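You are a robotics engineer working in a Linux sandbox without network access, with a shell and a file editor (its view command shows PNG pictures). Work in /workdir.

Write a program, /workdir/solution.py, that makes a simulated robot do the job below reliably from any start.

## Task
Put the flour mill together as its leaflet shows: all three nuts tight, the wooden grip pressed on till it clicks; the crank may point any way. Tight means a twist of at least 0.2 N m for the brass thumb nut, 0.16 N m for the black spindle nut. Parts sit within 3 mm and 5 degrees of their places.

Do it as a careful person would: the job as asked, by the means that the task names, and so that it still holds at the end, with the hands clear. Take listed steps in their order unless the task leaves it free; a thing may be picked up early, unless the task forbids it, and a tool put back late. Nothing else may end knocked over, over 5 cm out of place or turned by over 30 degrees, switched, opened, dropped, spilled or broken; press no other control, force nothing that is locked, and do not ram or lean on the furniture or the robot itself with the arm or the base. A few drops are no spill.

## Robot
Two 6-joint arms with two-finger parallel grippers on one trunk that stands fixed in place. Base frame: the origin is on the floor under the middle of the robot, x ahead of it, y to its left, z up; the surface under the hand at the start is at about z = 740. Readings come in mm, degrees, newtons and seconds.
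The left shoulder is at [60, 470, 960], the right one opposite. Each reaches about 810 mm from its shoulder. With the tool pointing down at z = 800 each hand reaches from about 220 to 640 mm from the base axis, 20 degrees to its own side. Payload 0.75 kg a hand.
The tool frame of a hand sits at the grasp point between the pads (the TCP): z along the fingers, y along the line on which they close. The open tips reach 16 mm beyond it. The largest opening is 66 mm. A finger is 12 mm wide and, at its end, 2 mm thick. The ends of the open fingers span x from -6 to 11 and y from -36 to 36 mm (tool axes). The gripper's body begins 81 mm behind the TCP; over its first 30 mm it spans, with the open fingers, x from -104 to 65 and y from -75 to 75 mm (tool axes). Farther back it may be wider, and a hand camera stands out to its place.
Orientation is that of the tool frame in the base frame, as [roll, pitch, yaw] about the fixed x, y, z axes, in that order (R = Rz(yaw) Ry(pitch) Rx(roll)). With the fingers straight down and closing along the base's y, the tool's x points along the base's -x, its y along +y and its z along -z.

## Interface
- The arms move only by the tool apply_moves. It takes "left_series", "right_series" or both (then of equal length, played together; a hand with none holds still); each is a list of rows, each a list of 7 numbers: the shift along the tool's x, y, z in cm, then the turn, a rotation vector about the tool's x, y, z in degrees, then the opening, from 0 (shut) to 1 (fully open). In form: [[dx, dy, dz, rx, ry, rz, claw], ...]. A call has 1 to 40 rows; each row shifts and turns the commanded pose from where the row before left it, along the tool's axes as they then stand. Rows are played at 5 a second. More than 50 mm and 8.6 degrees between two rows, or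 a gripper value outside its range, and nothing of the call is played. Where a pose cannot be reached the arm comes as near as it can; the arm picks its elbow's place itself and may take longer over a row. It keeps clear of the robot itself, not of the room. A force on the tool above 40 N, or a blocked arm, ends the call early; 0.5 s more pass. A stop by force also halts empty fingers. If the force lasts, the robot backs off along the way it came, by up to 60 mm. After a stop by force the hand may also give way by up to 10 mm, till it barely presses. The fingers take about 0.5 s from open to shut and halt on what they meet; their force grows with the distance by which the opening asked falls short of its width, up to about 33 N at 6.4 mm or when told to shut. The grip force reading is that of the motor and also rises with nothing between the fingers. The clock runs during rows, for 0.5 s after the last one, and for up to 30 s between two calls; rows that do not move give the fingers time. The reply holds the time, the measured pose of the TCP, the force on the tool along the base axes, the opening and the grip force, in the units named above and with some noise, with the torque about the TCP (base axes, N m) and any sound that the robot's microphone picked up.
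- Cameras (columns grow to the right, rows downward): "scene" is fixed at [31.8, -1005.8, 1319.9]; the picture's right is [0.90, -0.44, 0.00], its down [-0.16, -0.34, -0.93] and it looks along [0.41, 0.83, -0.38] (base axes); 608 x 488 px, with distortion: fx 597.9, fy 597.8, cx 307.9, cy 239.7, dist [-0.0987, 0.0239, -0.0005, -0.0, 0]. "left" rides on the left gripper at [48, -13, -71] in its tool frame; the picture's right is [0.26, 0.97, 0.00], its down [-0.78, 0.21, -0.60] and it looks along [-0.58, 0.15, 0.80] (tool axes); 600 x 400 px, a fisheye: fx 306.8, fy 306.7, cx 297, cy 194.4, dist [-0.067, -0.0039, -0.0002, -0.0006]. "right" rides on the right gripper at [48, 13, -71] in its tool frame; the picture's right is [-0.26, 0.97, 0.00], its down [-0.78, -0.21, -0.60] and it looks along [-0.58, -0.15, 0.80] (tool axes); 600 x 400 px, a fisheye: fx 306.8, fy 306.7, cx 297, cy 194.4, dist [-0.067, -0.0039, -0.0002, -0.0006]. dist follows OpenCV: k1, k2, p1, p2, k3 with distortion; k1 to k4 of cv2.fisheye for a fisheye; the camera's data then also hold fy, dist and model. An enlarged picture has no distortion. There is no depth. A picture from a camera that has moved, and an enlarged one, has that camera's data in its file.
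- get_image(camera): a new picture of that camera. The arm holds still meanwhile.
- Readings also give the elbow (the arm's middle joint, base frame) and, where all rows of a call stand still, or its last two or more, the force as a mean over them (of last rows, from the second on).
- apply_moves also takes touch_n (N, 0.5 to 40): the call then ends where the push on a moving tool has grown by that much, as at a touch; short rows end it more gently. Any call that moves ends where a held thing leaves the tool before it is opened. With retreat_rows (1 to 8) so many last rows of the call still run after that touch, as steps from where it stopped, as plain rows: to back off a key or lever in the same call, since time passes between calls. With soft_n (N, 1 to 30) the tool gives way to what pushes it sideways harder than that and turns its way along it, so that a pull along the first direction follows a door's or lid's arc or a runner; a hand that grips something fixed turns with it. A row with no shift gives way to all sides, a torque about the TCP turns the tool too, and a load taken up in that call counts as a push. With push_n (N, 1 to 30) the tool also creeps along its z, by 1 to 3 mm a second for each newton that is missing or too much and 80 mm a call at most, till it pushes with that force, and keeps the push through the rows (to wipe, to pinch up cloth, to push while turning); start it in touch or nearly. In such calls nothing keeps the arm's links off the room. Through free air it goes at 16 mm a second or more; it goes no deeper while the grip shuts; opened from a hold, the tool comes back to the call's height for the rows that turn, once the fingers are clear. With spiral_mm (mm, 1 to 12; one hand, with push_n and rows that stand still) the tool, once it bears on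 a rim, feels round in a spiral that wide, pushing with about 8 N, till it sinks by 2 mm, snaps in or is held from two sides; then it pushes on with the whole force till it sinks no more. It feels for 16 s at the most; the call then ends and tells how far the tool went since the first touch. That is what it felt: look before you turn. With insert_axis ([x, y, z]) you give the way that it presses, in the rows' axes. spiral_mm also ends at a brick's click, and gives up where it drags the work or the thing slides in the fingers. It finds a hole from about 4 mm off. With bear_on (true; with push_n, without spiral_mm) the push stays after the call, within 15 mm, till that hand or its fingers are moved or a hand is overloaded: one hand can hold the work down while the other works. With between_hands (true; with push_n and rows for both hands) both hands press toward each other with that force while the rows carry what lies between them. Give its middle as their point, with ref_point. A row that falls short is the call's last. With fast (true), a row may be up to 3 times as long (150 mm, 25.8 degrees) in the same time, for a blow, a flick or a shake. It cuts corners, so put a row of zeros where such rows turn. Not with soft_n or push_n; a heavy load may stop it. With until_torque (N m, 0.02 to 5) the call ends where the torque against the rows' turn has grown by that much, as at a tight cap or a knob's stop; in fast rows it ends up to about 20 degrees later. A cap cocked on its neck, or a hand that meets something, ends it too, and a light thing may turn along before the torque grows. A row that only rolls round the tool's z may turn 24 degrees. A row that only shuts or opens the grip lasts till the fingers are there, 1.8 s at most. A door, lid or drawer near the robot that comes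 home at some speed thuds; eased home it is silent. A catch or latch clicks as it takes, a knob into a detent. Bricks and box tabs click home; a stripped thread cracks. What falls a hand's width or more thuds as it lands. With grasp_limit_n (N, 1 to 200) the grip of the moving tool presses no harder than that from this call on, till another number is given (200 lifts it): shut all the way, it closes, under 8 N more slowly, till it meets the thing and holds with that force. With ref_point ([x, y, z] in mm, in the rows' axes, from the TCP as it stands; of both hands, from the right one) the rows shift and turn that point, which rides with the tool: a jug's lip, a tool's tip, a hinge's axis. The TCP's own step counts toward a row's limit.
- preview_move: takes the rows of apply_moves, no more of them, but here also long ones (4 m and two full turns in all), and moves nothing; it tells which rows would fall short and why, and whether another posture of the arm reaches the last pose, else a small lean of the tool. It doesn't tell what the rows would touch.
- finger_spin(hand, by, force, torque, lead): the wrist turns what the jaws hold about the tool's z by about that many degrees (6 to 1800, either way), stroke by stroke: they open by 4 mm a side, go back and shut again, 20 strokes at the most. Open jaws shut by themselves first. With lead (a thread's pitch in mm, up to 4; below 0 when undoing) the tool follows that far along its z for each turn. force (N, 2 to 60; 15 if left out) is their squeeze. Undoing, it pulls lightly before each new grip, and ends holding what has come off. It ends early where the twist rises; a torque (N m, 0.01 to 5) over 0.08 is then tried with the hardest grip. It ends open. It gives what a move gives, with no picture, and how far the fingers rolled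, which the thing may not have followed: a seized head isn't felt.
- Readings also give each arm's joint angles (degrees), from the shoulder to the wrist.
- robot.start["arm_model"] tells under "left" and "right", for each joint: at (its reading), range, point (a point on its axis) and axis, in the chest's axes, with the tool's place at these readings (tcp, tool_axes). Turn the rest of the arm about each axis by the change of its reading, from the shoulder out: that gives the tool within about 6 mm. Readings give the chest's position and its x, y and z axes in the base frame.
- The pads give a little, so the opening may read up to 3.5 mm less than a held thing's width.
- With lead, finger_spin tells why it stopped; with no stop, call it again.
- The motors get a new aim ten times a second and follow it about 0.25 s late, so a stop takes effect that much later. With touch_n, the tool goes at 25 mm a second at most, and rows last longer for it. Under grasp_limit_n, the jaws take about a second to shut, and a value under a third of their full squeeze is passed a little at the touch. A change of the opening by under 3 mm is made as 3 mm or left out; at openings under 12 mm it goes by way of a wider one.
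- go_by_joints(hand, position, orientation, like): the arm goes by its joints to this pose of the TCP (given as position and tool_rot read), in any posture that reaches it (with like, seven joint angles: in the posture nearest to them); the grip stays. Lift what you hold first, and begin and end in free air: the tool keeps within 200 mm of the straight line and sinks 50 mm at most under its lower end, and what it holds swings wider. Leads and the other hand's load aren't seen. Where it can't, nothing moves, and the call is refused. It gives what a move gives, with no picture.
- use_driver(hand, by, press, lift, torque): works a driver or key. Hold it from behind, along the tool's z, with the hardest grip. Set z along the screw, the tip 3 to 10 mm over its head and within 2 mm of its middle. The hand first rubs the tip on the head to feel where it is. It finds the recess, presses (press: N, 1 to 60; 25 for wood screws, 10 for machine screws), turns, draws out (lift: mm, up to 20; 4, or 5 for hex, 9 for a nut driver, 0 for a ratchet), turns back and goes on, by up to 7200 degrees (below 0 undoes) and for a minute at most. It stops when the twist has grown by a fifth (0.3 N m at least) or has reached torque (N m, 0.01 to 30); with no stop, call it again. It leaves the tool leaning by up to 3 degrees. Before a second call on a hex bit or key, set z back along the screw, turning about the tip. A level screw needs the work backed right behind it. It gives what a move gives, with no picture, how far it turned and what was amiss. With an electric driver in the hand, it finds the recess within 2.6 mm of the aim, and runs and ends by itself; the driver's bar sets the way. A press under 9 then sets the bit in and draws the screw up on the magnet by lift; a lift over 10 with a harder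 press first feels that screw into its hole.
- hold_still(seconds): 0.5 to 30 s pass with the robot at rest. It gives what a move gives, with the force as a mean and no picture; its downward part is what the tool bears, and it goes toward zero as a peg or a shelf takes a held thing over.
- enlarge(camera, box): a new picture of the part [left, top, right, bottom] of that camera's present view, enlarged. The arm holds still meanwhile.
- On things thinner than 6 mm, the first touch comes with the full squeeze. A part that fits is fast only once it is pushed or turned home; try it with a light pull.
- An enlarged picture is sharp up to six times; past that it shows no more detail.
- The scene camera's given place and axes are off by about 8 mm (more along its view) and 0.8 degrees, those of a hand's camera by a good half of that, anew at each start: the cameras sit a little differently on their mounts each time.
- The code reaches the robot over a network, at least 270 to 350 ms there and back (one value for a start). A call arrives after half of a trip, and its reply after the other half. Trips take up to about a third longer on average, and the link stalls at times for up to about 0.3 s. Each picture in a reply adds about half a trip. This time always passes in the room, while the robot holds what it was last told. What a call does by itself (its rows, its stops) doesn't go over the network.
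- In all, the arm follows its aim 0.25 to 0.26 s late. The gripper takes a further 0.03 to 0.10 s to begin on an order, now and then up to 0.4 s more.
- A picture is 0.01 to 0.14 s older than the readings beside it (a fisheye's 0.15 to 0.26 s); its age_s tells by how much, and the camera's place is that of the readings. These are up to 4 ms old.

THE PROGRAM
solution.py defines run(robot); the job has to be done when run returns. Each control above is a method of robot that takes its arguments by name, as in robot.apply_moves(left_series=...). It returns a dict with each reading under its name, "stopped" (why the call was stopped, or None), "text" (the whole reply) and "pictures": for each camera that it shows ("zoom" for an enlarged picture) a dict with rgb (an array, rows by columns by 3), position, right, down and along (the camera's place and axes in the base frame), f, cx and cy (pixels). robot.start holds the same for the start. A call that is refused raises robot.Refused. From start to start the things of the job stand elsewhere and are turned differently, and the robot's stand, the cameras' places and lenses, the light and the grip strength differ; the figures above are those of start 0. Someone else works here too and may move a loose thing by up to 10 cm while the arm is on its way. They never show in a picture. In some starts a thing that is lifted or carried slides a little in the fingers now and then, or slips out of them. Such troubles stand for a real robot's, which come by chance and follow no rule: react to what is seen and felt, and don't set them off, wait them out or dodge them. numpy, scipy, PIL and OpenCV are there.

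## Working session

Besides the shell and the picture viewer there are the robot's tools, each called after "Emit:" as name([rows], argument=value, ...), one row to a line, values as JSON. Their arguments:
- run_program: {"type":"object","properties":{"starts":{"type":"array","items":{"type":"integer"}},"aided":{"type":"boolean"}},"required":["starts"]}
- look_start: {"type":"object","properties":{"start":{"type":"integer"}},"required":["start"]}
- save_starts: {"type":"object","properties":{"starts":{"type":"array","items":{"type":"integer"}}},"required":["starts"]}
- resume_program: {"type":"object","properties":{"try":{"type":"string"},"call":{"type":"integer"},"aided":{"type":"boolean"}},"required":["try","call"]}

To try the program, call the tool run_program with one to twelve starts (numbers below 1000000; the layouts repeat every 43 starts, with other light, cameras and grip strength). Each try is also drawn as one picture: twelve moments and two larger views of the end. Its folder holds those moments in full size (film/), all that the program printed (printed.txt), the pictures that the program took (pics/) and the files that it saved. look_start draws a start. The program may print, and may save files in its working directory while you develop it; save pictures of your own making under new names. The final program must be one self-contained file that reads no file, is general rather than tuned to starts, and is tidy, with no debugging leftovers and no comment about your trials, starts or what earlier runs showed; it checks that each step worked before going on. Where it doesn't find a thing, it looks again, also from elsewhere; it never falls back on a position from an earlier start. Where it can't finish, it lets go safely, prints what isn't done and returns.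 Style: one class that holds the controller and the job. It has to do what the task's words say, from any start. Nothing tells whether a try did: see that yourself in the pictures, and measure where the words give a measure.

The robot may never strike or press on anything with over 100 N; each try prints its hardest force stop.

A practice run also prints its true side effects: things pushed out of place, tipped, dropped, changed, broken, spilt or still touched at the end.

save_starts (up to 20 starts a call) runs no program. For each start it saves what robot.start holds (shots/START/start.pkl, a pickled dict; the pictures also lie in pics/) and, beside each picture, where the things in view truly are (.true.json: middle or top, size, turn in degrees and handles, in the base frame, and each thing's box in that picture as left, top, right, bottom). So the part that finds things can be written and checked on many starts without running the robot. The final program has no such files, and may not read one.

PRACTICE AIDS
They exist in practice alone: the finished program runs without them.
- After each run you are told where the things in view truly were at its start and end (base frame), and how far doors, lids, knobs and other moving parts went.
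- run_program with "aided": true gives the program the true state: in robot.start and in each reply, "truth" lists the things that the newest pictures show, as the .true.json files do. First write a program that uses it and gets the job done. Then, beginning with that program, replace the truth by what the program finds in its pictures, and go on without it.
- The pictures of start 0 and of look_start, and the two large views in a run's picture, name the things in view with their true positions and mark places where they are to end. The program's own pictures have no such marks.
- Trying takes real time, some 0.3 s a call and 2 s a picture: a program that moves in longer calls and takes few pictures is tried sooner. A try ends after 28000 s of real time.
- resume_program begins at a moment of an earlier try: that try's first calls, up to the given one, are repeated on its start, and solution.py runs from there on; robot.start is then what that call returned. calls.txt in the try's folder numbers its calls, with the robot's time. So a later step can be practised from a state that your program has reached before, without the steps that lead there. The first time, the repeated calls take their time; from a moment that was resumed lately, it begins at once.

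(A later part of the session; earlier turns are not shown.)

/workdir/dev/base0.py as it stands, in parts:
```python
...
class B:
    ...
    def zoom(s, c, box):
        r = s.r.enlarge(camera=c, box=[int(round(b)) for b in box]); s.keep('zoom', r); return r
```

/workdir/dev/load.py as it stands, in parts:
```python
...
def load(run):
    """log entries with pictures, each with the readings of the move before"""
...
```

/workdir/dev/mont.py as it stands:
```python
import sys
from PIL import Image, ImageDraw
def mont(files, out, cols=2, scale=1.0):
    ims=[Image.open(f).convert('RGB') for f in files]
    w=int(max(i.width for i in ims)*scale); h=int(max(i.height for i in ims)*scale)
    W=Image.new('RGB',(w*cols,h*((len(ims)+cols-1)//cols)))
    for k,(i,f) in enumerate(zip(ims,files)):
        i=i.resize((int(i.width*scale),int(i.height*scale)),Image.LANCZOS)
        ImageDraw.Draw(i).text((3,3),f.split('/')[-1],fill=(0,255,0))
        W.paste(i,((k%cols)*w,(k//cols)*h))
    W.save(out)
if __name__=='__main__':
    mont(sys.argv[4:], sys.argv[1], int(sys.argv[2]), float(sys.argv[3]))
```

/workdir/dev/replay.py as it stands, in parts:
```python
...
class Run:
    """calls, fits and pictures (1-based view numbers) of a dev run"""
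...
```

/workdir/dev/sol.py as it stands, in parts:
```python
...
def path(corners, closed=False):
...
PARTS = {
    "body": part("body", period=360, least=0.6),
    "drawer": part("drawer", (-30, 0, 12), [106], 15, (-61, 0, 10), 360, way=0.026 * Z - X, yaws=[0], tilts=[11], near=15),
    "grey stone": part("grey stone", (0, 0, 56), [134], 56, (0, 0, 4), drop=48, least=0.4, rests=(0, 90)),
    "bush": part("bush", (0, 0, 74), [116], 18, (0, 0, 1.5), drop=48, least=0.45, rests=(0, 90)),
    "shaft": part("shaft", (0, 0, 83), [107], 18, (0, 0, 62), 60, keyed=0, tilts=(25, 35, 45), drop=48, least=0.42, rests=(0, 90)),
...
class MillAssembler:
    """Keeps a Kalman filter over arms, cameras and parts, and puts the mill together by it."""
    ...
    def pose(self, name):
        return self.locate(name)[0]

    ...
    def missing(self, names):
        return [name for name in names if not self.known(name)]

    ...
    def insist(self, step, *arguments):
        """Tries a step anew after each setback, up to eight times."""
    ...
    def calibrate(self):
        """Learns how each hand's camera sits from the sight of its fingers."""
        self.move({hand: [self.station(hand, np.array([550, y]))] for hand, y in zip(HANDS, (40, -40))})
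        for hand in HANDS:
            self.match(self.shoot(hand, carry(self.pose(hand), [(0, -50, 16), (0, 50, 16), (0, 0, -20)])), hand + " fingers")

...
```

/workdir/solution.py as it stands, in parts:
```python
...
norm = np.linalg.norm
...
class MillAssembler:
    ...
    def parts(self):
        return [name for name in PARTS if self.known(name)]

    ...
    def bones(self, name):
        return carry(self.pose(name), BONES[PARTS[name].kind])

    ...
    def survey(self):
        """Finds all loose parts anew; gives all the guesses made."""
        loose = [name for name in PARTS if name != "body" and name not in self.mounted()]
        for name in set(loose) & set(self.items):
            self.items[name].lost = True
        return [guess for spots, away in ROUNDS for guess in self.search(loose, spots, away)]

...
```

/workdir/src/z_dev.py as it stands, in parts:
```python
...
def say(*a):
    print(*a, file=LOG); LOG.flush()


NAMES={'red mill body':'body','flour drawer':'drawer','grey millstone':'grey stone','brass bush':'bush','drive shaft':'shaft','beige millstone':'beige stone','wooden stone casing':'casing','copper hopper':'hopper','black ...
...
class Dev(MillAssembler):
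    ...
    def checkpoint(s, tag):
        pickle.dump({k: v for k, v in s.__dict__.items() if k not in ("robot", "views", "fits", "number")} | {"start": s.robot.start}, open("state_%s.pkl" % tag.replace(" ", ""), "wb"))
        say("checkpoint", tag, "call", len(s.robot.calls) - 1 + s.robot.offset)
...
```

View /tmp/m1.png

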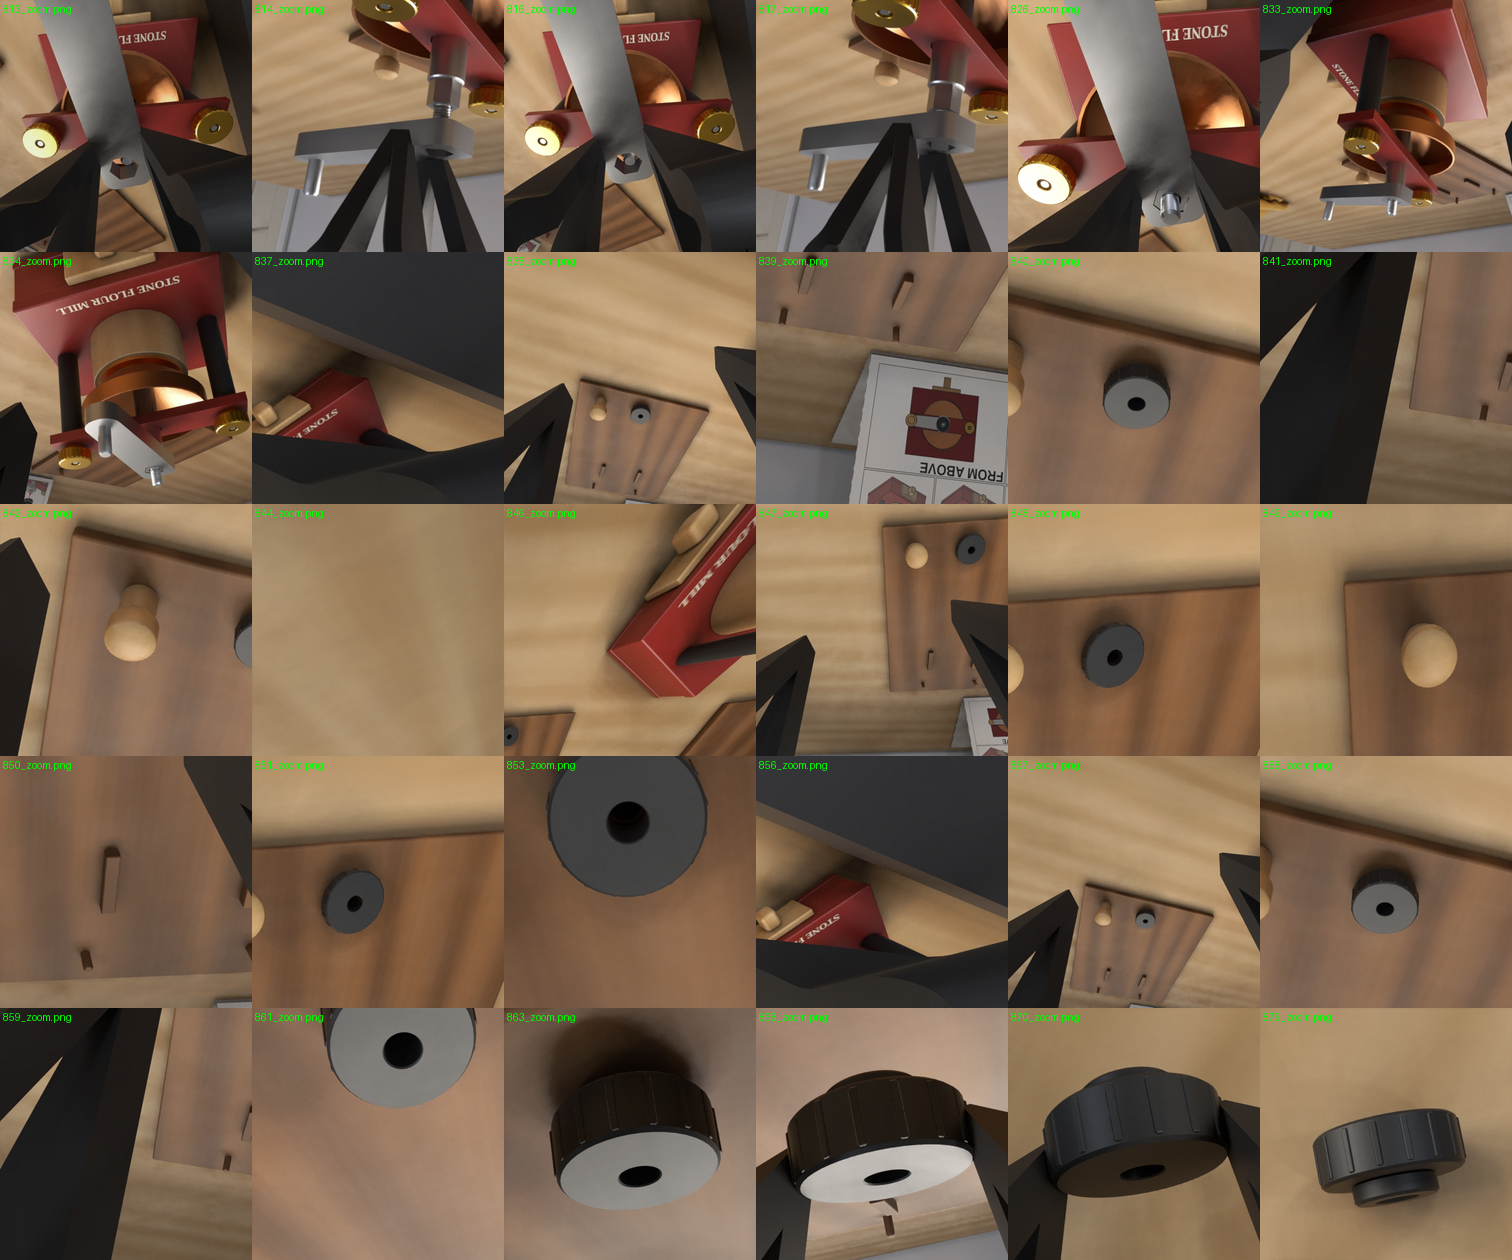

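```bash
cd /workdir; cat /tmp/bench.py; cat dev/replay.py; cat src/z_dev.py; cat src/x_full.txt; cat runs/052_start26/pics/840_zoom.json
```

```text
import sys,pickle,time; sys.path.insert(0,'/workdir/dev')
from replay import *
from sol import *
import sol
sol.say=lambda *a:None
np.set_printoptions(precision=2,suppress=True,linewidth=200)
CASES=[('050_start24','lost','shaft',(222,234,749)),('040_start7','dropshaft','shaft',(510,280,760)),('040_start9','dropshaft','shaft',(645,235,760)),
       ('040_start8','dropgrip','grip',(435,-500,750)),('040_start8','dropgrip','spindle nut',(300,-275,755)),('039_start3','thumbnut1','thumb nut',(535,-255,765))]
def cases(most=6):
    for run,state,kind,c in CASES:
        R=Run(run); st=pickle.load(open(f'/workdir/runs/{run}/state_{state}.pkl','rb')); st.pop('start')
        j=MillAssembler.__new__(MillAssembler); j.phantoms=[]; j.clicked=False; j.__dict__.update(st); j.fallen={kind}
        for n in list(j.items):
            if n in PARTS and PARTS[n].kind==kind and (kind!='thumb nut' or n.endswith('2')): j.lose(n)
        count=0; had=[]
        for n,p in enumerate(R.shots):
            if not p or p['camera']=='scene': continue
            name,kw,r=R.calls[p['call']]
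            if name!='enlarge' or kw['box'][2]-kw['box'][0]<200: continue
            ts=[t for t in r.get('truth',[]) if NAMES.get(t['name'])==kind and norm(np.array(t['centre'])-c)<8 and t['tilt']>50]
            if not ts: continue
            k=max(k for k in range(p['call']) if R.calls[k][0]=='apply_moves'); j.note(R.calls[k][2]); h=p['camera']
            j.track(h,camera_pose(p)@inv(j.arms[h].mount)); cam=j.pose(h+' camera')
            v=make_view(R.picture(n),h+' camera'); q=carry(inv(cam),np.array(c,float))
            if q[2]<0 or not inside(v,project(v,q),50) or norm(q)>480 or any(norm(cam[:3,3]-x)<15 for x in had): continue
            if any(hidden(o,carry(inv(pl),q[None]),inv(pl)[:3,3],0)[0] for o,pl,m in j.screens(v,None)): continue
            had.append(cam[:3,3]); count+=1
            yield run,n,j,h,v,kind,np.array(ts[0]['centre'])
            if count>=most: break
if __name__=='__main__':
  for run,n,j,h,v,kind,c in cases():
    cam=j.pose(h+' camera'); known=j.things(); t=time.process_time()
    free=lambda spots:(norm(spots[:, :2] - j.arms[h].shoulder[:2], axis=1) < 730)&(clearance(known, spots * [1, 1, 0] + (TABLE + 15) * Z) > 0)
    tipped=85 if kind=='grip' else 90
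    rest=flat(0,0,TABLE+10)@resting(kind,tipped)@flat(0,0,0,tipped/3)
    poses=sweep(v,SHAPES[kind],rest,360,cam,free,j.screens(v,None)); t=time.process_time()-t
    mid=BONES[kind][:,2].max()/2*Z
    good=[(i,round(bearing(p[:3,2]))) for i,p in enumerate(poses) if norm((carry(p,mid)-c)[:2])<16]
    gs=[j.trial(v,kind,p) for p in poses[:8]]
    print(run,n,kind,'cands',len(poses),'good',good[:4],'scores',' '.join('%.2f%s'%(g.score,'*'*bool(norm((carry(g.pose,mid)-c)[:2])<12)) for g in gs),'%.1fs'%t,flush=True)
import sys,pickle,os,glob,json,numpy as np,cv2
sys.path.insert(0,'/workdir/dev')
np.set_printoptions(precision=2, suppress=True, linewidth=220)
NAMES={'red mill body':'body','flour drawer':'drawer','grey millstone':'grey stone','brass bush':'bush','drive shaft':'shaft','beige millstone':'beige stone','wooden stone casing':'casing','copper hopper':'hopper','black pillar':'pillar','red bridge bar':'bridge','mill crank':'crank','brass thumb nut':'thumb nut','black spindle nut':'spindle nut','wooden crank grip':'grip'}
def rgb(f): return cv2.imread(f)[...,::-1].copy()
class Run:
    """calls, fits and pictures (1-based view numbers) of a dev run"""
    class Refused(Exception): pass
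    def __init__(s,run):
        s.dir=d=f'/workdir/runs/{run}'; s.calls,s.fits=pickle.load(open(d+'/tap.pkl','rb'))
        files=sorted(glob.glob(d+'/pics/*.png'),key=lambda f:int(os.path.basename(f).split('_')[0]))
        s.start=s.calls[0][2]; s.shots=[None]; files=[f for f in files if not os.path.basename(f).startswith('000_')]
        for c,p in s.start['pictures'].items(): p['rgb']=rgb(f'{d}/pics/000_{c}.png') if os.path.exists(f'{d}/pics/000_{c}.png') else None
        files=files[len(files)-sum(len(r['pictures']) for _,_,r in s.calls[1:]):]
        for k,(name,kw,r) in enumerate(s.calls[1:],1):
            for c,p in r['pictures'].items(): p['file']=files[len(s.shots)-1]; p['camera']=kw['camera']; p['call']=k; s.shots.append(p)
        s.k=0
    def picture(s,n): return dict(s.shots[n],rgb=rgb(s.shots[n]['file']))
    def __getattr__(s,name):
        def call(**kw):
            s.k+=1; n,_,r=s.calls[s.k]; assert n==name,(s.k,n,name)
            return dict(r,pictures={c:dict(p,rgb=rgb(p['file'])) for c,p in r['pictures'].items()})
        return call
def truth(start):
    import sol
    out=[]
    for t in json.load(open(f'/workdir/shots/{start%43}/pics/000_scene.true.json'))['things']:
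        if t['name'] in NAMES:
            n=NAMES[t['name']]; T=sol.flat(*t['centre'][:2],t['foot_top_z'][0],t['yaw']+90)
            out.append((n,T@sol.flat(2,38,0) if n=='crank' else T))
    return out
def sheet(ims,out,cols=3):
    h=max(i.shape[0] for i in ims); w=max(i.shape[1] for i in ims)
    W=np.zeros((h*((len(ims)+cols-1)//cols),w*cols,3),'u1')
    for k,i in enumerate(ims): W[k//cols*h:k//cols*h+i.shape[0],k%cols*w:k%cols*w+i.shape[1]]=i
    cv2.imwrite(out,W[...,::-1])


# ================================================================ DEV ONLY
import pickle, time, os, traceback
np.set_printoptions(precision=2, suppress=True, linewidth=220)
LOG = open("log.txt", "w")
def say(*a):
    print(*a, file=LOG); LOG.flush()


NAMES={'red mill body':'body','flour drawer':'drawer','grey millstone':'grey stone','brass bush':'bush','drive shaft':'shaft','beige millstone':'beige stone','wooden stone casing':'casing','copper hopper':'hopper','black pillar':'pillar','red bridge bar':'bridge','mill crank':'crank','brass thumb nut':'thumb nut','black spindle nut':'spindle nut','wooden crank grip':'grip'}


class Tap:
    def __init__(s, robot):
        s.robot, s.start, s.Refused, s.calls = robot, robot.start, robot.Refused, []
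        s.true, s.offset = {}, 0; s.keep("start", {}, robot.start)
    def keep(s, name, kw, r):
        d = {k: v for k, v in r.items() if k != "pictures"}
        d["pictures"] = {c: {k: v for k, v in p.items() if k != "rgb"} for c, p in r.get("pictures", {}).items()}
        s.calls.append((name, kw, d))
    def __getattr__(s, name):
        def call(**kw):
            r = getattr(s.robot, name)(**kw); s.keep(name, kw, r)
            notes = [l for l in r["text"].split("\n") if l and not l.startswith(("left_", "right_", "t:", "chest", "truth")) and "joints allow" not in l and "stops so far" not in l]
            for t in r.get("truth", []):
                if t["name"] in NAMES: s.true.setdefault(NAMES[t["name"]], [])
            for n in {NAMES.get(t["name"]) for t in r.get("truth", [])} - {None}: s.true[n] = [t for t in r["truth"] if NAMES.get(t["name"]) == n]
            if name not in ("get_image", "enlarge") and (notes or r["stopped"]): say("   #%d" % (len(s.calls) - 1), name, r["stopped"], " | ".join(notes)[:400])
            return r
        return call


class Dev(MillAssembler):
    def __init__(s, robot):
        s.views, s.fits, s.number = [], [], 0
        super().__init__(robot)
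    def shoot(s, camera, *a, **k):
        v = super().shoot(camera, *a, **k); s.number += 1; v.number = s.number
        v.canvas = v.rgb.astype("u1").copy(); v.call = len(s.robot.calls) - 1
        s.views.append(v); s.flush(3)
        return v
    def flush(s, keep):
        while len(s.views) > keep:
            v = s.views.pop(0); cv2.imwrite("v%03d.jpg" % v.number, v.canvas[..., ::-1], [cv2.IMWRITE_JPEG_QUALITY, 88])
    def match(s, view, name, *a, **k):
        before = inv(s.pose(view.camera)) @ s.pose(name); t = time.process_time()
        global align
        real, got = align, []
        def spy(*args):
            got.append((args, real(*args))); return got[-1][1]
        align = spy
        try: score = super().match(view, name, *a, **k)
        finally: align = real
        after = inv(s.pose(view.camera)) @ s.pose(name)
        args, fit = min(got, key=lambda g: norm(gap(g[1].pose, after)) if g[1] else 0) if score else got[0]
        if fit:
            after = inv(s.pose(view.camera)) @ s.pose(name); took = not np.allclose(after, before); R = s.pose(view.camera)[:3, :3]; g = gap(fit.pose, before)
            say("   v%03d %-5s %-13s %s %.2f n%4d u%.1f" % (view.number, view.camera[:5], name, ("ok " if args is got[0][0] else "JLT") if took else "REJ", fit.score, fit.count, norm(fit.unknowns)), np.r_[R @ g[:3], R @ g[3:]].round(1), "%.1fs" % (time.process_time() - t))
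            P, T = visible(view, args[1], fit.pose, args[3], 5)
            for u, v in project(view, carry(fit.pose, P)).round().astype(int): view.canvas[v:v + 2, u] = (0, 255, 0) if took else (255, 0, 255)
            s.fits.append(dict(view=view.number, camera=view.camera, name=name, before=before, pose=fit.pose, cov=args[4], score=fit.score, took=took,
                               world={n: inv(s.pose(view.camera)) @ s.pose(n) for n in [*s.parts(), *HANDS]}, widths={h: a.width for h, a in s.arms.items()}, cam=s.pose(view.camera)))
        else: say("   v%03d %-5s %-13s hidden" % (view.number, view.camera[:5], name))
        return score
    def play(s, paths, *a, **k):
        ok = super().play(paths, *a, **k)
        for h, p in paths.items():
            e = gap(s.pose(h), p[-1])
            say("   #%d %-5s to" % (len(s.robot.calls) - 1, h), p[-1][:3, 3].round(0), "err", e.round(1), "F", np.round(s.reply[h + "_wrist_force"]), "w", s.reply[h + "_width"], *(["strain", s.arms[h].strain.round(1)] if k.get("contact") else []))
        return ok
    def squeeze(s, **k):
        super().squeeze(**k); say("   #%d squeeze" % (len(s.robot.calls) - 1), k, [(s.reply[h + "_width"], s.reply[h + "_finger_force"]) for h in k])
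    def plan_pick(s, name):
        t = time.process_time(); c, h, g = r = super().plan_pick(name); T = s.pose(name) @ g
        say("   plan", name, h, "cost %.1f tilt %.0f swing %.0f" % (c, 180 - lean(T), wrap(facing(T) - outward(s.arms[h], T))), "place %.1f %s" % (lambda c, t: (c, np.array(t)))(*s.plan_place(name, h, g)), "%.1fs" % (time.process_time() - t))
        return r
    def plan_turn(s, name):
        t = time.process_time(); c, h, g, p = r = super().plan_turn(name)
        if h: say("   plan_turn", name, h, "cost %.1f lean %.0f -> %.0f tool tilt %.0f -> %.0f" % (c, lean(s.pose(name)), lean(p), 180 - lean(s.pose(name) @ g), 180 - lean(p @ g)), p[:3, 3].round(), "%.1fs" % (time.process_time() - t))
        return r
    def adopt(s, guesses, names, least):
        if s.fallen: say("   guesses", [(g.kind, round(float(g.score), 2), round(lean(g.pose)), *map(int, g.pose[:3, 3])) for g in sorted(guesses, key=lambda g: -g.score) if g.kind in s.fallen][:4])
        return super().adopt(guesses, names, least)
    def roll(s, hand, turn, *a, **k):
        ok = super().roll(hand, turn, *a, **k)
        if abs(turn) > 5: say("   #%d roll %.0f ->" % (len(s.robot.calls) - 1, turn), s.arms[hand].joints[5], s.pose(hand)[:3, 3].round(1), "F", np.round(s.reply[hand + "_wrist_force"]), "w", s.arms[hand].width, s.reply[hand + "_finger_force"])
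        return ok
    def tell(s, *names):
        for n in names:
            T = s.pose(n); B = s.bones(n); c = (B.min(0) + B.max(0)) / 2
            say("   est", n, c.round(1), "z %.1f..%.1f yaw %.1f lean %.1f" % (B[:, 2].min(), B[:, 2].max(), heading(T) - 90, lean(T)), "true", [(t["centre"], t["foot_top_z"], t["yaw"], t.get("tilt")) for t in s.robot.true.get(PARTS[n].kind, [])])
    def checkpoint(s, tag):
        pickle.dump({k: v for k, v in s.__dict__.items() if k not in ("robot", "views", "fits", "number")} | {"start": s.robot.start}, open("state_%s.pkl" % tag.replace(" ", ""), "wb"))
        say("checkpoint", tag, "call", len(s.robot.calls) - 1 + s.robot.offset)
    def close(s):
        s.flush(0); pickle.dump((s.robot.calls, s.fits), open("tap.pkl", "wb"))
        for h, a in s.arms.items(): say(h, "flaws", a.flaws, "mount", gap(s.items[h + " camera"].pose, a.mount))
        say("cpu", time.process_time())


def traced(name):
    inner = getattr(MillAssembler, name)
    def outer(s, *a, **k):
        say("> %s #%d t%.0f" % (name, len(s.robot.calls) - 1, s.reply["t"]), *[x for x in a if isinstance(x, (str, int, float))])
        try: return inner(s, *a, **k)
        except Setback as e:
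            say("! Setback in", name, e); raise
    setattr(Dev, name, outer)
for _n in ("survey", "stand_up", "search", "find_mill", "fetch_mill", "drag", "grasp", "set_down", "place", "pass_gate", "feed", "find", "tighten", "press_home", "shut_drawer", "recover", "verify", "thread", "screw", "assemble", "release", "inspect"):
    if hasattr(MillAssembler, _n): traced(_n)


def from_truth(s):
    for t in s.robot.start["truth"]:
        if t["name"] in NAMES:
            n = NAMES[t["name"]]; T = flat(*t["centre"][:2], t["foot_top_z"][0], t["yaw"] + 90)
            if n in ("pillar", "thumb nut"): n += " 2" if n + " 1" in s.items else " 1"
            s.enter(n, None, T @ flat(2, 38, 0) if n == "crank" else T, [2, 2, 1, .05, .05, 1.5 * bool(PARTS[n].period)])


def run(robot):
    tap = Tap(robot)
    if "arm_model" in robot.start and robot.start["t"] < 0.01: job = Dev(tap); job.resumed = None
    else:
        file, call = open("/workdir/resume.txt").read().split(); state = pickle.load(open(file, "rb"))
        job = Dev.__new__(Dev); job.clicked = False; job.fallen = set(); job.phantoms = []; tap.start, tap.offset = state.pop("start"), int(call); job.__dict__.update(state, robot=tap, views=[], fits=[], number=0, resumed=file.split("state_")[1][:-4])
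    try: experiment(job)
    except Exception: say(traceback.format_exc()); print(traceback.format_exc().strip().split("\n")[-1][-200:])
    finally: job.close()
def experiment(s):
    mount, fetch = s.mount, s.fetch_mill
    if not s.resumed:
        s.calibrate()
        s.insist(s.survey)
        for n in s.parts():
            T = s.pose(n); B = s.bones(n); c = (B.min(0) + B.max(0)) / 2
            ts = [t for t in s.robot.start.get("truth", []) if NAMES.get(t["name"]) == PARTS[n].kind]
            e = min([norm(c[:2] - t["centre"][:2]) for t in ts] + [999])
            if ts and e > 14: say("note survey", n, c.round(), "off by %.0f" % e)
        say("note missing", s.missing(PARTS))
        s.checkpoint("survey")
    if "drawer" not in s.seated: s.insist(s.fetch_mill, DOCK); s.tell("body"); s.checkpoint("body")
    for n in list(PARTS)[1:]:
        if n in s.done: continue
        s.insist(s.mount, n)
        s.tell(n)
        if n == "drawer": s.insist(s.fetch_mill, BENCH); s.insist(s.shut_drawer); s.tell(n, "body")
        s.done.append(n)
        s.checkpoint(n)
    s.insist(s.shut_drawer); s.tell("crank", "drawer", "body"); print("all done")
{"position": [209.4, -306.5, 1066.8], "right": [-0.2887, 0.9558, 0.0551], "down": [0.7898, 0.2053, 0.578], "along": [0.5412, 0.2105, -0.8142], "f": 1798.1, "cx": 312.3, "cy": 320.6, "age_s": 0.193}
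```

```bash
cd /workdir; python3 - <<'E'
import json,glob
for s in sorted(glob.glob('shots/*'),key=lambda p:int(p.split('/')[1])):
    for f in glob.glob(s+'/**/*scene*.true.json',recursive=True):
        d=json.load(open(f))
        items=d if isinstance(d,list) else d.get('things',d)
        out=[]
        for t in (items if isinstance(items,list) else items.values()):
            n=t.get('name','')
            if 'leaf' in n or 'spindle' in n or 'board' in n: out.append((n,[round(v) for v in (t.get('middle') or t.get('top'))],t.get('turn')))
        print(s,out)
E
```

```text
Traceback (most recent call last):
  File "<stdin>", line 9, in <module>
TypeError: 'NoneType' object is not iterable
```

```bash
cd /workdir; python3 - <<'E'
import json,glob
names=set()
for s in sorted(glob.glob('shots/*'),key=lambda p:int(p.split('/')[1])):
    d=json.load(open(s+'/pics/000_scene.true.json'))
    out=[]
    for t in d['things']:
        n=t['name']; names.add(n)
        if n not in ('red mill body',) and ('leaf' in n or 'spindle' in n or 'shaft' in n or 'hopper' in n): out.append((n[:9],[round(v) for v in t['centre']],round(t['yaw'])))
    print(s,out)
print(names)
E
ls runs/047_start60 | head -30; grep -n "^note" runs/047_start60/log.txt runs/047_start87/log.txt
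```

```text
shots/0 [('drive sha', [665, 195, 798], -90), ('copper ho', [637, 322, 770], -90), ('black spi', [440, -235, 758], -90)]
shots/1 [('drive sha', [658, 201, 798], -87), ('copper ho', [624, 326, 770], -87), ('black spi', [440, -235, 758], -90)]
shots/2 [('drive sha', [643, 169, 798], -96), ('copper ho', [629, 298, 770], -96), ('black spi', [440, -235, 758], -90)]
shots/3 [('drive sha', [659, 200, 798], -86), ('copper ho', [621, 324, 770], -86), ('black spi', [440, -235, 758], -90)]
shots/4 [('drive sha', [670, 189, 798], -90), ('copper ho', [642, 316, 770], -90), ('black spi', [440, -235, 758], -90)]
shots/5 [('drive sha', [665, 195, 798], -90), ('copper ho', [637, 322, 770], -90), ('black spi', [440, -235, 758], -90)]
shots/6 [('drive sha', [647, 168, 798], -95), ('copper ho', [629, 297, 770], -95), ('black spi', [440, -235, 758], -90)]
shots/7 [('drive sha', [665, 195, 798], -90), ('copper ho', [637, 322, 770], -90), ('black spi', [440, -235, 758], -90)]
shots/8 [('drive sha', [650, 183, 798], -89), ('copper ho', [620, 309, 770], -89), ('black spi', [440, -235, 758], -90)]
shots/9 [('drive sha', [666, 176, 798], -92), ('copper ho', [642, 304, 770], -92), ('black spi', [440, -235, 758], -90)]
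shots/10 [('drive sha', [670, 199, 798], -88), ('copper ho', [638, 325, 770], -88), ('black spi', [440, -235, 758], -90)]
shots/11 [('drive sha', [665, 195, 798], -90), ('copper ho', [637, 322, 770], -90), ('black spi', [440, -235, 758], -90)]
shots/12 [('drive sha', [635, 189, 798], -93), ('copper ho', [613, 318, 770], -93), ('black spi', [440, -235, 758], -90)]
shots/13 [('drive sha', [678, 183, 798], -88), ('copper ho', [646, 309, 770], -88), ('black spi', [440, -235, 758], -90)]
shots/14 [('drive sha', [648, 181, 798], -87), ('copper ho', [613, 306, 770], -87), ('black spi', [440, -235, 758], -90)]
shots/15 [('drive sha', [650, 192, 798], -90), ('copper ho', [623, 319, 770], -90), ('black spi', [435, -236, 758], -89)]
shots/16 [('drive sha', [645, 189, 798], -88), ('copper ho', [612, 315, 770], -88), ('black spi', [440, -235, 758], -90)]
shots/17 [('drive sha', [649, 189, 798], -90), ('copper ho', [621, 316, 770], -90), ('black spi', [440, -235, 758], -90)]
shots/18 [('drive sha', [645, 184, 798], -93), ('copper ho', [624, 312, 770], -93), ('black spi', [440, -235, 758], -90)]
shots/19 [('drive sha', [665, 195, 798], -90), ('copper ho', [637, 322, 770], -90), ('black spi', [440, -235, 758], -90)]
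shots/43 [('drive sha', [665, 195, 798], -90), ('copper ho', [637, 322, 770], -90), ('black spi', [440, -235, 758], -90)]
shots/44 [('drive sha', [658, 201, 798], -87), ('copper ho', [623, 327, 770], -87), ('black spi', [440, -235, 758], -90)]
shots/45 [('drive sha', [643, 169, 798], -96), ('copper ho', [629, 298, 770], -96), ('black spi', [440, -235, 758], -90)]
shots/46 [('drive sha', [659, 199, 798], -86), ('copper ho', [622, 324, 770], -86), ('black spi', [440, -235, 758], -90)]
shots/47 [('drive sha', [669, 189, 798], -90), ('copper ho', [642, 316, 770], -90), ('black spi', [440, -235, 758], -90)]
shots/48 [('drive sha', [665, 195, 798], -90), ('copper ho', [637, 322, 770], -90), ('black spi', [440, -235, 758], -90)]
{'black spindle nut', 'copper hopper', 'beige millstone', 'drive shaft', 'red bridge bar', 'mill crank', 'brass thumb nut', 'flour drawer', 'wooden stone casing', 'grey millstone', 'black pillar', 'wooden crank grip', 'red mill body', 'brass bush'}
calls.txt
film
film.png
log.txt
pics
printed.txt
solution.py
state_beigestone.pkl
state_body.pkl
state_bridge.pkl
state_bush.pkl
state_casing.pkl
state_crank.pkl
state_drawer.pkl
state_greystone.pkl
state_grip.pkl
state_hopper.pkl
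state_pillar1.pkl
state_pillar2.pkl
state_shaft.pkl
state_spindlenut.pkl
state_survey.pkl
state_thumbnut1.pkl
state_thumbnut2.pkl
tap.pkl
v001.jpg
v002.jpg
v003.jpg
v004.jpg
v005.jpg
runs/047_start60/log.txt:61:note survey crank [ 782. -280.  755.] off by 224
runs/047_start60/log.txt:62:note survey spindle nut [ 552. -234.  748.] off by 112
runs/047_start60/log.txt:63:note missing []
runs/047_start60/log.txt:1485:note the crank is not where it was
runs/047_start87/log.txt:33:note survey crank [ 738. -314.  764.] off by 183
runs/047_start87/log.txt:34:note survey spindle nut [ 548. -327.  748.] off by 142
runs/047_start87/log.txt:35:note missing []
runs/047_start87/log.txt:1410:note the crank is not where it was
```

```bash
cd /workdir; ./build.sh dev >/dev/null; cp dev/final_v2.py /tmp/final_v2_keep.py; cat build.sh; cat > /tmp/rs.py <<'E'
import sys,pickle,time; sys.path.insert(0,'/workdir/dev')
from replay import *
import sol
from sol import *
sol.say=lambda *a:None
np.set_printoptions(precision=2,suppress=True,linewidth=200)
run=sys.argv[1]
R=Run(run); j=MillAssembler(R)
old=j.adopt
def adopt(guesses,names,least):
    before=set(j.missing(PARTS)); r=old(guesses,names,least)
    print('adopt',least,'->',sorted(before-set(j.missing(PARTS))))
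    for k in ('spindle nut','crank'):
        print('   ',k,[(round(float(g.score),2),*map(int,g.pose[:3,3])) for g in sorted(guesses,key=lambda g:-g.score) if g.kind==k][:5],flush=True)
    return r
j.adopt=adopt
j.calibrate(); j.insist(j.survey)
E
(timeout 550 python3 /tmp/rs.py 047_start60 > /tmp/rs60.txt 2>&1 &) ; timeout 550 python3 /tmp/rs.py 047_start87 2>&1 | tail -40; sleep 20; tail -40 /tmp/rs60.txt
```

```text
#!/bin/bash
# ./build.sh dev|final
cd /workdir
cat src/a_geometry.py src/b_shapes.py src/b_parts.py src/c_pictures.py src/d_arms.py src/e_core.py $(ls src/f_*.py 2>/dev/null) > dev/sol.py
if [ "$1" = final ]; then cat dev/sol.py src/y_run.py | grep -v '^ *say(' | sed 's/ or attempt > 4:/:/; s/except Setback as setback:/except Setback:/' > solution.py
else cat dev/sol.py src/z_dev.py src/x_exp.py > solution.py; fi
python3 -c "import ast;ast.parse(open('/workdir/solution.py').read())"
    crank []
adopt 0.56 -> []
    spindle nut []
    crank []
adopt 0.8 -> ['bush', 'casing']
    spindle nut [(0.32, 713, 167, 762), (0.31, 424, 202, 761)]
    crank []
adopt 0.8 -> []
    spindle nut [(0.34, 712, 167, 763), (0.32, 713, 167, 762), (0.31, 424, 202, 761)]
    crank [(0.43, 412, 253, 745), (0.4, 412, 331, 729), (0.39, 409, 284, 754)]
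adopt 0.8 -> ['hopper']
    spindle nut [(0.43, 712, 209, 761), (0.34, 712, 167, 763), (0.32, 713, 167, 762), (0.31, 424, 202, 761), (0.28, 412, 316, 778)]
    crank [(0.43, 412, 253, 745), (0.4, 412, 331, 729), (0.39, 409, 284, 754), (0.31, 410, 365, 734), (0.19, 601, 372, 749)]
adopt 0.8 -> []
    spindle nut [(0.43, 712, 209, 761), (0.42, 715, 208, 760), (0.34, 712, 167, 763), (0.32, 713, 167, 762), (0.31, 424, 202, 761)]
    crank [(0.43, 412, 253, 745), (0.4, 412, 331, 729), (0.39, 409, 284, 754), (0.31, 410, 365, 734), (0.3, 555, 396, 754)]
adopt 0.8 -> ['bridge', 'drawer', 'pillar 1', 'pillar 2', 'spindle nut', 'thumb nut 1', 'thumb nut 2']
    spindle nut [(0.89, 548, -327, 662), (0.88, 548, -235, 664), (0.82, 438, -234, 758), (0.43, 712, 209, 761), (0.42, 715, 208, 760)]
    crank [(0.71, 556, -242, 754), (0.57, 773, -319, 748), (0.43, 412, 253, 745), (0.4, 412, 331, 729), (0.4, 576, -211, 774)]
adopt 0.8 -> []
    spindle nut [(0.89, 548, -327, 662), (0.88, 548, -235, 664), (0.82, 438, -234, 758), (0.43, 712, 209, 761), (0.42, 715, 208, 760)]
    crank [(0.71, 556, -242, 754), (0.57, 773, -319, 748), (0.43, 412, 253, 745), (0.4, 412, 331, 729), (0.4, 576, -211, 774)]
adopt 0.8 -> ['grip']
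    spindle nut [(0.89, 548, -327, 662), (0.88, 548, -235, 664), (0.82, 438, -234, 758), (0.43, 712, 209, 761), (0.42, 715, 208, 760)]
    crank [(0.71, 556, -242, 754), (0.57, 773, -319, 748), (0.43, 412, 253, 745), (0.4, 412, 331, 729), (0.4, 576, -211, 774)]
adopt 0.8 -> []
    spindle nut [(0.89, 548, -327, 662), (0.88, 548, -235, 664), (0.82, 438, -234, 758), (0.43, 712, 209, 761), (0.42, 715, 208, 760)]
    crank [(0.71, 556, -242, 754), (0.57, 773, -319, 748), (0.43, 412, 253, 745), (0.4, 412, 331, 729), (0.4, 576, -211, 774)]
adopt 0.56 -> ['beige stone', 'crank', 'grey stone', 'shaft']
    spindle nut [(0.89, 548, -327, 662), (0.88, 548, -235, 664), (0.82, 438, -234, 758), (0.43, 712, 209, 761), (0.42, 715, 208, 760)]
    crank [(0.71, 556, -242, 754), (0.57, 773, -319, 748), (0.43, 412, 253, 745), (0.4, 412, 331, 729), (0.4, 576, -211, 774)]
adopt 0.56 -> []
    spindle nut []
    crank []
adopt 0.56 -> []
    spindle nut []
    crank []
adopt 0.56 -> []
    spindle nut []
    crank []
    crank []
adopt 0.8 -> []
    spindle nut [(0.35, 709, 157, 768), (0.32, 724, 231, 754), (0.31, 726, 231, 753), (0.26, 419, 202, 756), (0.22, 552, 189, 752)]
    crank []
adopt 0.8 -> ['hopper']
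    spindle nut [(0.35, 709, 157, 768), (0.35, 714, 234, 759), (0.32, 705, 199, 767), (0.32, 724, 231, 754), (0.31, 726, 231, 753)]
    crank [(0.42, 406, 256, 745), (0.38, 403, 294, 759), (0.38, 408, 371, 733), (0.21, 591, 365, 758)]
adopt 0.8 -> []
    spindle nut [(0.35, 709, 157, 768), (0.35, 714, 234, 759), (0.33, 724, 233, 753), (0.32, 705, 199, 767), (0.32, 724, 231, 754)]
    crank [(0.42, 406, 256, 745), (0.38, 403, 294, 759), (0.38, 408, 371, 733), (0.32, 408, 293, 739), (0.31, 401, 360, 768)]
adopt 0.8 -> ['drawer', 'pillar 1', 'spindle nut', 'thumb nut 1', 'thumb nut 2']
    spindle nut [(0.87, 551, -234, 659), (0.79, 438, -234, 757), (0.62, 550, -324, 662), (0.37, 633, -162, 738), (0.35, 709, 157, 768)]
    crank [(0.46, 428, -334, 728), (0.43, 576, -204, 772), (0.42, 406, 256, 745), (0.42, 586, -269, 761), (0.38, 403, 294, 759)]
adopt 0.8 -> ['bridge']
    spindle nut [(0.87, 551, -234, 659), (0.79, 438, -234, 757), (0.62, 550, -324, 662), (0.37, 633, -162, 738), (0.35, 709, 157, 768)]
    crank [(0.46, 428, -334, 728), (0.46, 425, -330, 739), (0.43, 576, -204, 772), (0.43, 594, -256, 782), (0.43, 576, -204, 772)]
adopt 0.8 -> ['grip', 'pillar 2']
    spindle nut [(0.87, 551, -234, 659), (0.79, 438, -234, 757), (0.62, 550, -324, 662), (0.37, 633, -162, 738), (0.35, 709, 157, 768)]
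    crank [(0.46, 428, -334, 728), (0.46, 425, -330, 739), (0.43, 576, -204, 772), (0.43, 594, -256, 782), (0.43, 576, -204, 772)]
adopt 0.8 -> []
    spindle nut [(0.87, 551, -234, 659), (0.79, 438, -234, 757), (0.62, 550, -324, 662), (0.37, 633, -162, 738), (0.35, 709, 157, 768)]
    crank [(0.46, 428, -334, 728), (0.46, 425, -330, 739), (0.43, 576, -204, 772), (0.43, 594, -256, 782), (0.43, 576, -204, 772)]
adopt 0.56 -> ['beige stone', 'grey stone', 'shaft']
    spindle nut [(0.87, 551, -234, 659), (0.79, 438, -234, 757), (0.62, 550, -324, 662), (0.37, 633, -162, 738), (0.35, 709, 157, 768)]
    crank [(0.46, 428, -334, 728), (0.46, 425, -330, 739), (0.43, 576, -204, 772), (0.43, 594, -256, 782), (0.43, 576, -204, 772)]
adopt 0.8 -> []
    spindle nut []
    crank []
adopt 0.8 -> []
    spindle nut []
    crank [(0.35, 695, 258, 752), (0.3, 525, 354, 770), (0.3, 455, 353, 772)]
adopt 0.8 -> []
    spindle nut []
    crank [(0.46, 401, 368, 755), (0.35, 695, 258, 752), (0.3, 525, 354, 770), (0.3, 455, 353, 772)]
adopt 0.8 -> []
    spindle nut []
    crank [(0.46, 401, 368, 755), (0.35, 695, 258, 752), (0.35, 414, 374, 725), (0.3, 525, 354, 770), (0.3, 455, 353, 772)]
adopt 0.8 -> []
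    spindle nut []
    crank [(0.46, 401, 368, 755), (0.35, 695, 258, 752), (0.35, 414, 374, 725), (0.3, 525, 354, 770), (0.3, 455, 353, 772)]
```

```bash
cd /workdir
cat > src/x_find.txt <<'E'
def experiment(s):
    s.calibrate()
    s.insist(s.survey)
    for n in s.parts():
        T = s.pose(n); B = s.bones(n); c = (B.min(0) + B.max(0)) / 2
        ts = [t for t in s.robot.start.get("truth", []) if NAMES.get(t["name"]) == PARTS[n].kind]
        e = min([norm(c[:2] - t["centre"][:2]) for t in ts] + [999])
        if ts and e > 14: say("note survey", n, c.round(), "off by %.0f" % e)
    say("note missing", s.missing(PARTS))
    s.checkpoint("survey")
    print("done")
E
cp src/x_find.txt src/x_exp.py; ./build.sh dev; tail -5 solution.py
```

```text
        e = min([norm(c[:2] - t["centre"][:2]) for t in ts] + [999])
        if ts and e > 14: say("note survey", n, c.round(), "off by %.0f" % e)
    say("note missing", s.missing(PARTS))
    s.checkpoint("survey")
    print("done")
```

Emit:
run_program(starts=[26,28], aided=true)

```text
start 26: the program ran to its end; ended at 174 s after 60 calls; force stops 0; side effects: none; picture: runs/053_start26/film.png
truly, at the start (base frame, mm): red mill body middle [558.0, 20.0, 835.0], turned -89.0 degrees; flour drawer middle [500.0, -155.0, 767.0], turned -90.0 degrees; grey millstone middle [450.0, 204.0, 759.0], turned -87.0 degrees; brass bush middle [524.0, 337.0, 754.0], turned -87.0 degrees; drive shaft middle [665.0, 199.0, 798.0], turned -87.0 degrees; beige millstone middle [445.0, 314.0, 760.0], turned -87.0 degrees; wooden stone casing middle [560.0, 207.0, 771.0], turned -87.0 degrees; copper hopper middle [632.0, 324.0, 770.0], turned -87.0 degrees; black pillar middle [677.0, -180.0,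 791.0], turned -90.0 degrees; black pillar middle [677.0, -280.0, 791.0], turned -90.0 degrees; red bridge bar middle [620.0, -230.0, 762.0], turned -90.0 degrees; mill crank middle [558.0, -278.0, 765.0], turned -90.0 degrees; brass thumb nut middle [500.0, -235.0, 757.0], turned -90.0 degrees; brass thumb nut middle [500.0, -305.0, 757.0], turned -90.0 degrees; black spindle nut middle [440.0, -235.0, 758.0], turned -90.0 degrees; wooden crank grip middle [440.0, -305.0, 770.0], turned -90.0 degrees
truly, at the end (base frame, mm): red mill body middle [558.0, 20.0, 835.0], turned -89.0 degrees; flour drawer middle [500.0, -155.0, 767.0], turned -90.0 degrees; grey millstone middle [450.0, 204.0, 759.0], turned -87.0 degrees; brass bush middle [524.0, 337.0, 754.0], turned -87.0 degrees; drive shaft middle [665.0, 199.0, 798.0], turned -87.0 degrees; beige millstone middle [445.0, 314.0, 760.0], turned -87.0 degrees; wooden stone casing middle [560.0, 207.0, 771.0], turned -87.0 degrees; copper hopper middle [632.0, 324.0, 770.0], turned -87.0 degrees; black pillar middle [677.0, -180.0, 791.0], turned -90.0 degrees; black pillar middle [677.0, -280.0, 791.0], turned -90.0 degrees; red bridge bar middle [620.0, -230.0, 762.0], turned -90.0 degrees; mill crank middle [558.0, -278.0, 765.0], turned -90.0 degrees; brass thumb nut middle [500.0, -235.0, 757.0], turned -90.0 degrees; brass thumb nut middle [500.0, -305.0, 757.0], turned -90.0 degrees; black spindle nut middle [440.0, -235.0, 758.0], turned -90.0 degrees; wooden crank grip middle [440.0, -305.0, 770.0], turned -90.0 degrees
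done

start 28: the program ran to its end; ended at 156 s after 51 calls; force stops 0; side effects: none; picture: runs/053_start28/film.png
truly, at the start (base frame, mm): red mill body middle [526.0, 25.0, 835.0], turned -80.0 degrees; flour drawer middle [500.0, -155.0, 767.0], turned -90.0 degrees; grey millstone middle [447.0, 213.0, 759.0], turned -92.0 degrees; brass bush middle [533.0, 340.0, 754.0], turned -92.0 degrees; drive shaft middle [661.0, 189.0, 798.0], turned -92.0 degrees; beige millstone middle [452.0, 323.0, 760.0], turned -92.0 degrees; wooden stone casing middle [557.0, 207.0, 771.0], turned -92.0 degrees; copper hopper middle [639.0, 317.0, 770.0], turned -92.0 degrees; black pillar middle [677.0, -180.0, 791.0], turned -90.0 degrees; black pillar middle [677.0, -280.0, 791.0], turned -90.0 degrees; red bridge bar middle [620.0, -230.0, 762.0], turned -90.0 degrees; mill crank middle [558.0, -278.0, 765.0], turned -90.0 degrees; brass thumb nut middle [500.0, -235.0, 757.0], turned -90.0 degrees; brass thumb nut middle [500.0, -305.0, 757.0], turned -90.0 degrees; black spindle nut middle [440.0, -235.0, 758.0], turned -90.0 degrees; wooden crank grip middle [440.0, -305.0, 770.0], turned -90.0 degrees
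truly, at the end (base frame, mm): red mill body middle [526.0, 25.0, 835.0], turned -80.0 degrees; flour drawer middle [500.0, -155.0, 767.0], turned -90.0 degrees; grey millstone middle [447.0, 213.0, 759.0], turned -92.0 degrees; brass bush middle [533.0, 340.0, 754.0], turned -92.0 degrees; drive shaft middle [661.0, 189.0, 798.0], turned -92.0 degrees; beige millstone middle [452.0, 323.0, 760.0], turned -92.0 degrees; wooden stone casing middle [557.0, 207.0, 771.0], turned -92.0 degrees; copper hopper middle [639.0, 317.0, 770.0], turned -92.0 degrees; black pillar middle [677.0, -180.0, 791.0], turned -90.0 degrees; black pillar middle [677.0, -280.0, 791.0], turned -90.0 degrees; red bridge bar middle [620.0, -230.0, 762.0], turned -90.0 degrees; mill crank middle [558.0, -278.0, 765.0], turned -90.0 degrees; brass thumb nut middle [500.0, -235.0, 757.0], turned -90.0 degrees; brass thumb nut middle [500.0, -305.0, 757.0], turned -90.0 degrees; black spindle nut middle [440.0, -235.0, 758.0], turned -90.0 degrees; wooden crank grip middle [440.0, -305.0, 770.0], turned -90.0 degrees
done
```

```bash
cd /workdir; grep "^note" runs/053*/log.txt; ls runs/052_start28/pics | grep png | sort -n | awk -F_ '$1>=780' | tr '\n' ' ' | cut -c1-1500; tail -3 runs/052_start28/calls.txt | cut -c1-200
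```

```text
runs/053_start26/log.txt:note survey drawer [ 520. -153.  768.] off by 20
runs/053_start26/log.txt:note survey pillar 1 [ 691. -176.  788.] off by 14
runs/053_start26/log.txt:note missing []
runs/053_start28/log.txt:note survey drawer [ 514. -152.  768.] off by 15
runs/053_start28/log.txt:note survey grip [ 420. -234.  813.] off by 74
runs/053_start28/log.txt:note missing []
798_zoom.png 799_zoom.png 801_zoom.png 803_zoom.png 808_zoom.png 809_zoom.png 811_zoom.png 812_zoom.png 815_zoom.png 816_zoom.png 822_zoom.png 829_zoom.png 830_zoom.png 834_zoom.png 841_zoom.png 849_zoom.png 855_zoom.png 862_zoom.png 867_zoom.png 873_zoom.png 881_zoom.png 887_zoom.png 907_zoom.png 908_zoom.png 910_zoom.png 911_zoom.png 913_zoom.png 915_zoom.png 921_zoom.png 922_zoom.png 924_zoom.png 925_zoom.png 927_zoom.png 928_zoom.png 935_zoom.png 938_zoom.png 940_zoom.png 941_zoom.png 943_zoom.png 944_zoom.png 951_zoom.png 959_zoom.png 960_zoom.png 962_zoom.png 964_zoom.png 966_zoom.png 967_zoom.png 968_zoom.png 969_zoom.png 970_zoom.png 973_zoom.png 974_zoom.png 975_zoom.png 976_zoom.png 977_zoom.png 979_zoom.png 980_zoom.png 981_zoom.png 982_zoom.png 984_zoom.png 985_zoom.png 986_zoom.png 987_zoom.png 990_zoom.png 991_zoom.png 992_zoom.png 994_zoom.png 996_zoom.png 998_zoom.png 999_zoom.png 1000_zoom.png 1001_zoom.png 1002_zoom.png 1003_zoom.png 1005_zoom.png 1007_zoom.png 1008_zoom.png 1009_zoom.png 1010_zoom.png 1012_zoom.png 1013_zoom.png 1015_zoom.png 1016_zoom.png 1018_zoom.png 1019_zoom.png 1020_zoom.png 1023_zoom.png 1025_zoom.png 1026_zoom.png 1027_zoom.png 1028_zoom.png 1030_zoom.png 1031_zoom.png 1032_zoom.png 1033_zoom.png 1034_zoom.png 1036_zoom.png 1037_zoom.png 1038_zoom.png 1039_zoom.png 1040_zoom.png 1042_zoom.png 1043_zoom.png 1044_zoom.png 1045_zoom.png 1047_zoom.png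 1049_zoom.png 1050_zoom.png 1052_zoom.png 1053_zoom.png 1054_zoom.png 1055_zoom.png 10
1085 2544.6 s enlarge
1086 2556.4 s apply_moves
1087 2556.7 s enlarge
```

```bash
cd /workdir; python3 - <<'E'
import json,glob,os,numpy as np
for run in ('052_start26','052_start28'):
    fs=sorted(glob.glob(f'runs/{run}/pics/*zoom.json'),key=lambda f:int(os.path.basename(f).split('_')[0]))
    groups=[]
    for f in fs:
        d=json.load(open(f)); n=int(os.path.basename(f).split('_')[0]); p=np.array(d['position'])
        if groups and np.linalg.norm(p-groups[-1][1])<2: groups[-1][2]+=1
        else: groups.append([n,p,1,np.array(d['along'])])
    print(run,[(n,c,tuple((p+a*(750-p[2])/a[2])[:2].round().astype(int).tolist())) for n,p,c,a in groups if c>=3])
E
P=runs/052_start28/pics; python3 dev/mont.py /tmp/m1.png 6 0.42 $(for n in 943 944 951 959 960 962 964 966 967 968 969 970 973 974 975 976 977 979 980 981 982 984 985 986 987 990 991 992 994 996; do echo $P/${n}_zoom.png; done)
```

```text
052_start26 [(17, 11, (534, 158)), (34, 14, (536, 301)), (56, 10, (525, -164)), (71, 7, (533, -294)), (605, 3, (207, 151)), (620, 4, (207, 150)), (746, 3, (217, -55)), (837, 6, (421, -224)), (846, 3, (606, -344)), (849, 3, (613, -342)), (856, 4, (423, -223))]
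052_start28 [(13, 11, (562, 157)), (33, 9, (561, 302)), (46, 11, (538, -172)), (61, 5, (545, -302)), (280, 6, (458, 318)), (336, 5, (416, 96)), (345, 4, (297, 35)), (350, 4, (296, 106)), (355, 4, (281, -38)), (361, 4, (282, 45)), (367, 6, (285, 48)), (377, 5, (286, 39)), (398, 6, (326, 64)), (406, 6, (316, 140)), (413, 8, (318, -2)), (422, 4, (287, 66)), (709, 3, (227, 144)), (726, 3, (226, 142)), (966, 5, (431, -228)), (973, 4, (426, -229)), (979, 4, (420, -164)), (984, 4, (429, -300)), (990, 3, (351, -231)), (998, 5, (426, -233)), (1007, 3, (555, -352)), (1018, 3, (484, -354)), (1025, 4, (489, -317)), (1030, 5, (476, -257)), (1036, 5, (489, -387)), (1042, 4, (413, -322)), (1052, 4, (497, -285)), (1059, 4, (432, -351)), (1065, 3, (556, 163)), (1069, 3, (565, 301)), (1073, 5, (541, -167)), (1079, 4, (546, -302)), (1084, 3, (634, 117)), (1088, 3, (639, 251)), (1093, 6, (510, 391)), (1103, 3, (470, 71)), (1107, 3, (618, -123)), (1111, 3, (623, -256)), (1115, 4, (491, -393)), (1120, 4, (447, -244)), (1125, 5, (452, -84)), (1133, 3, (549, 168)), (1138, 3, (542, 237)), (1142, 4, (543, 104)), (1147, 3, (476, 167))]
```

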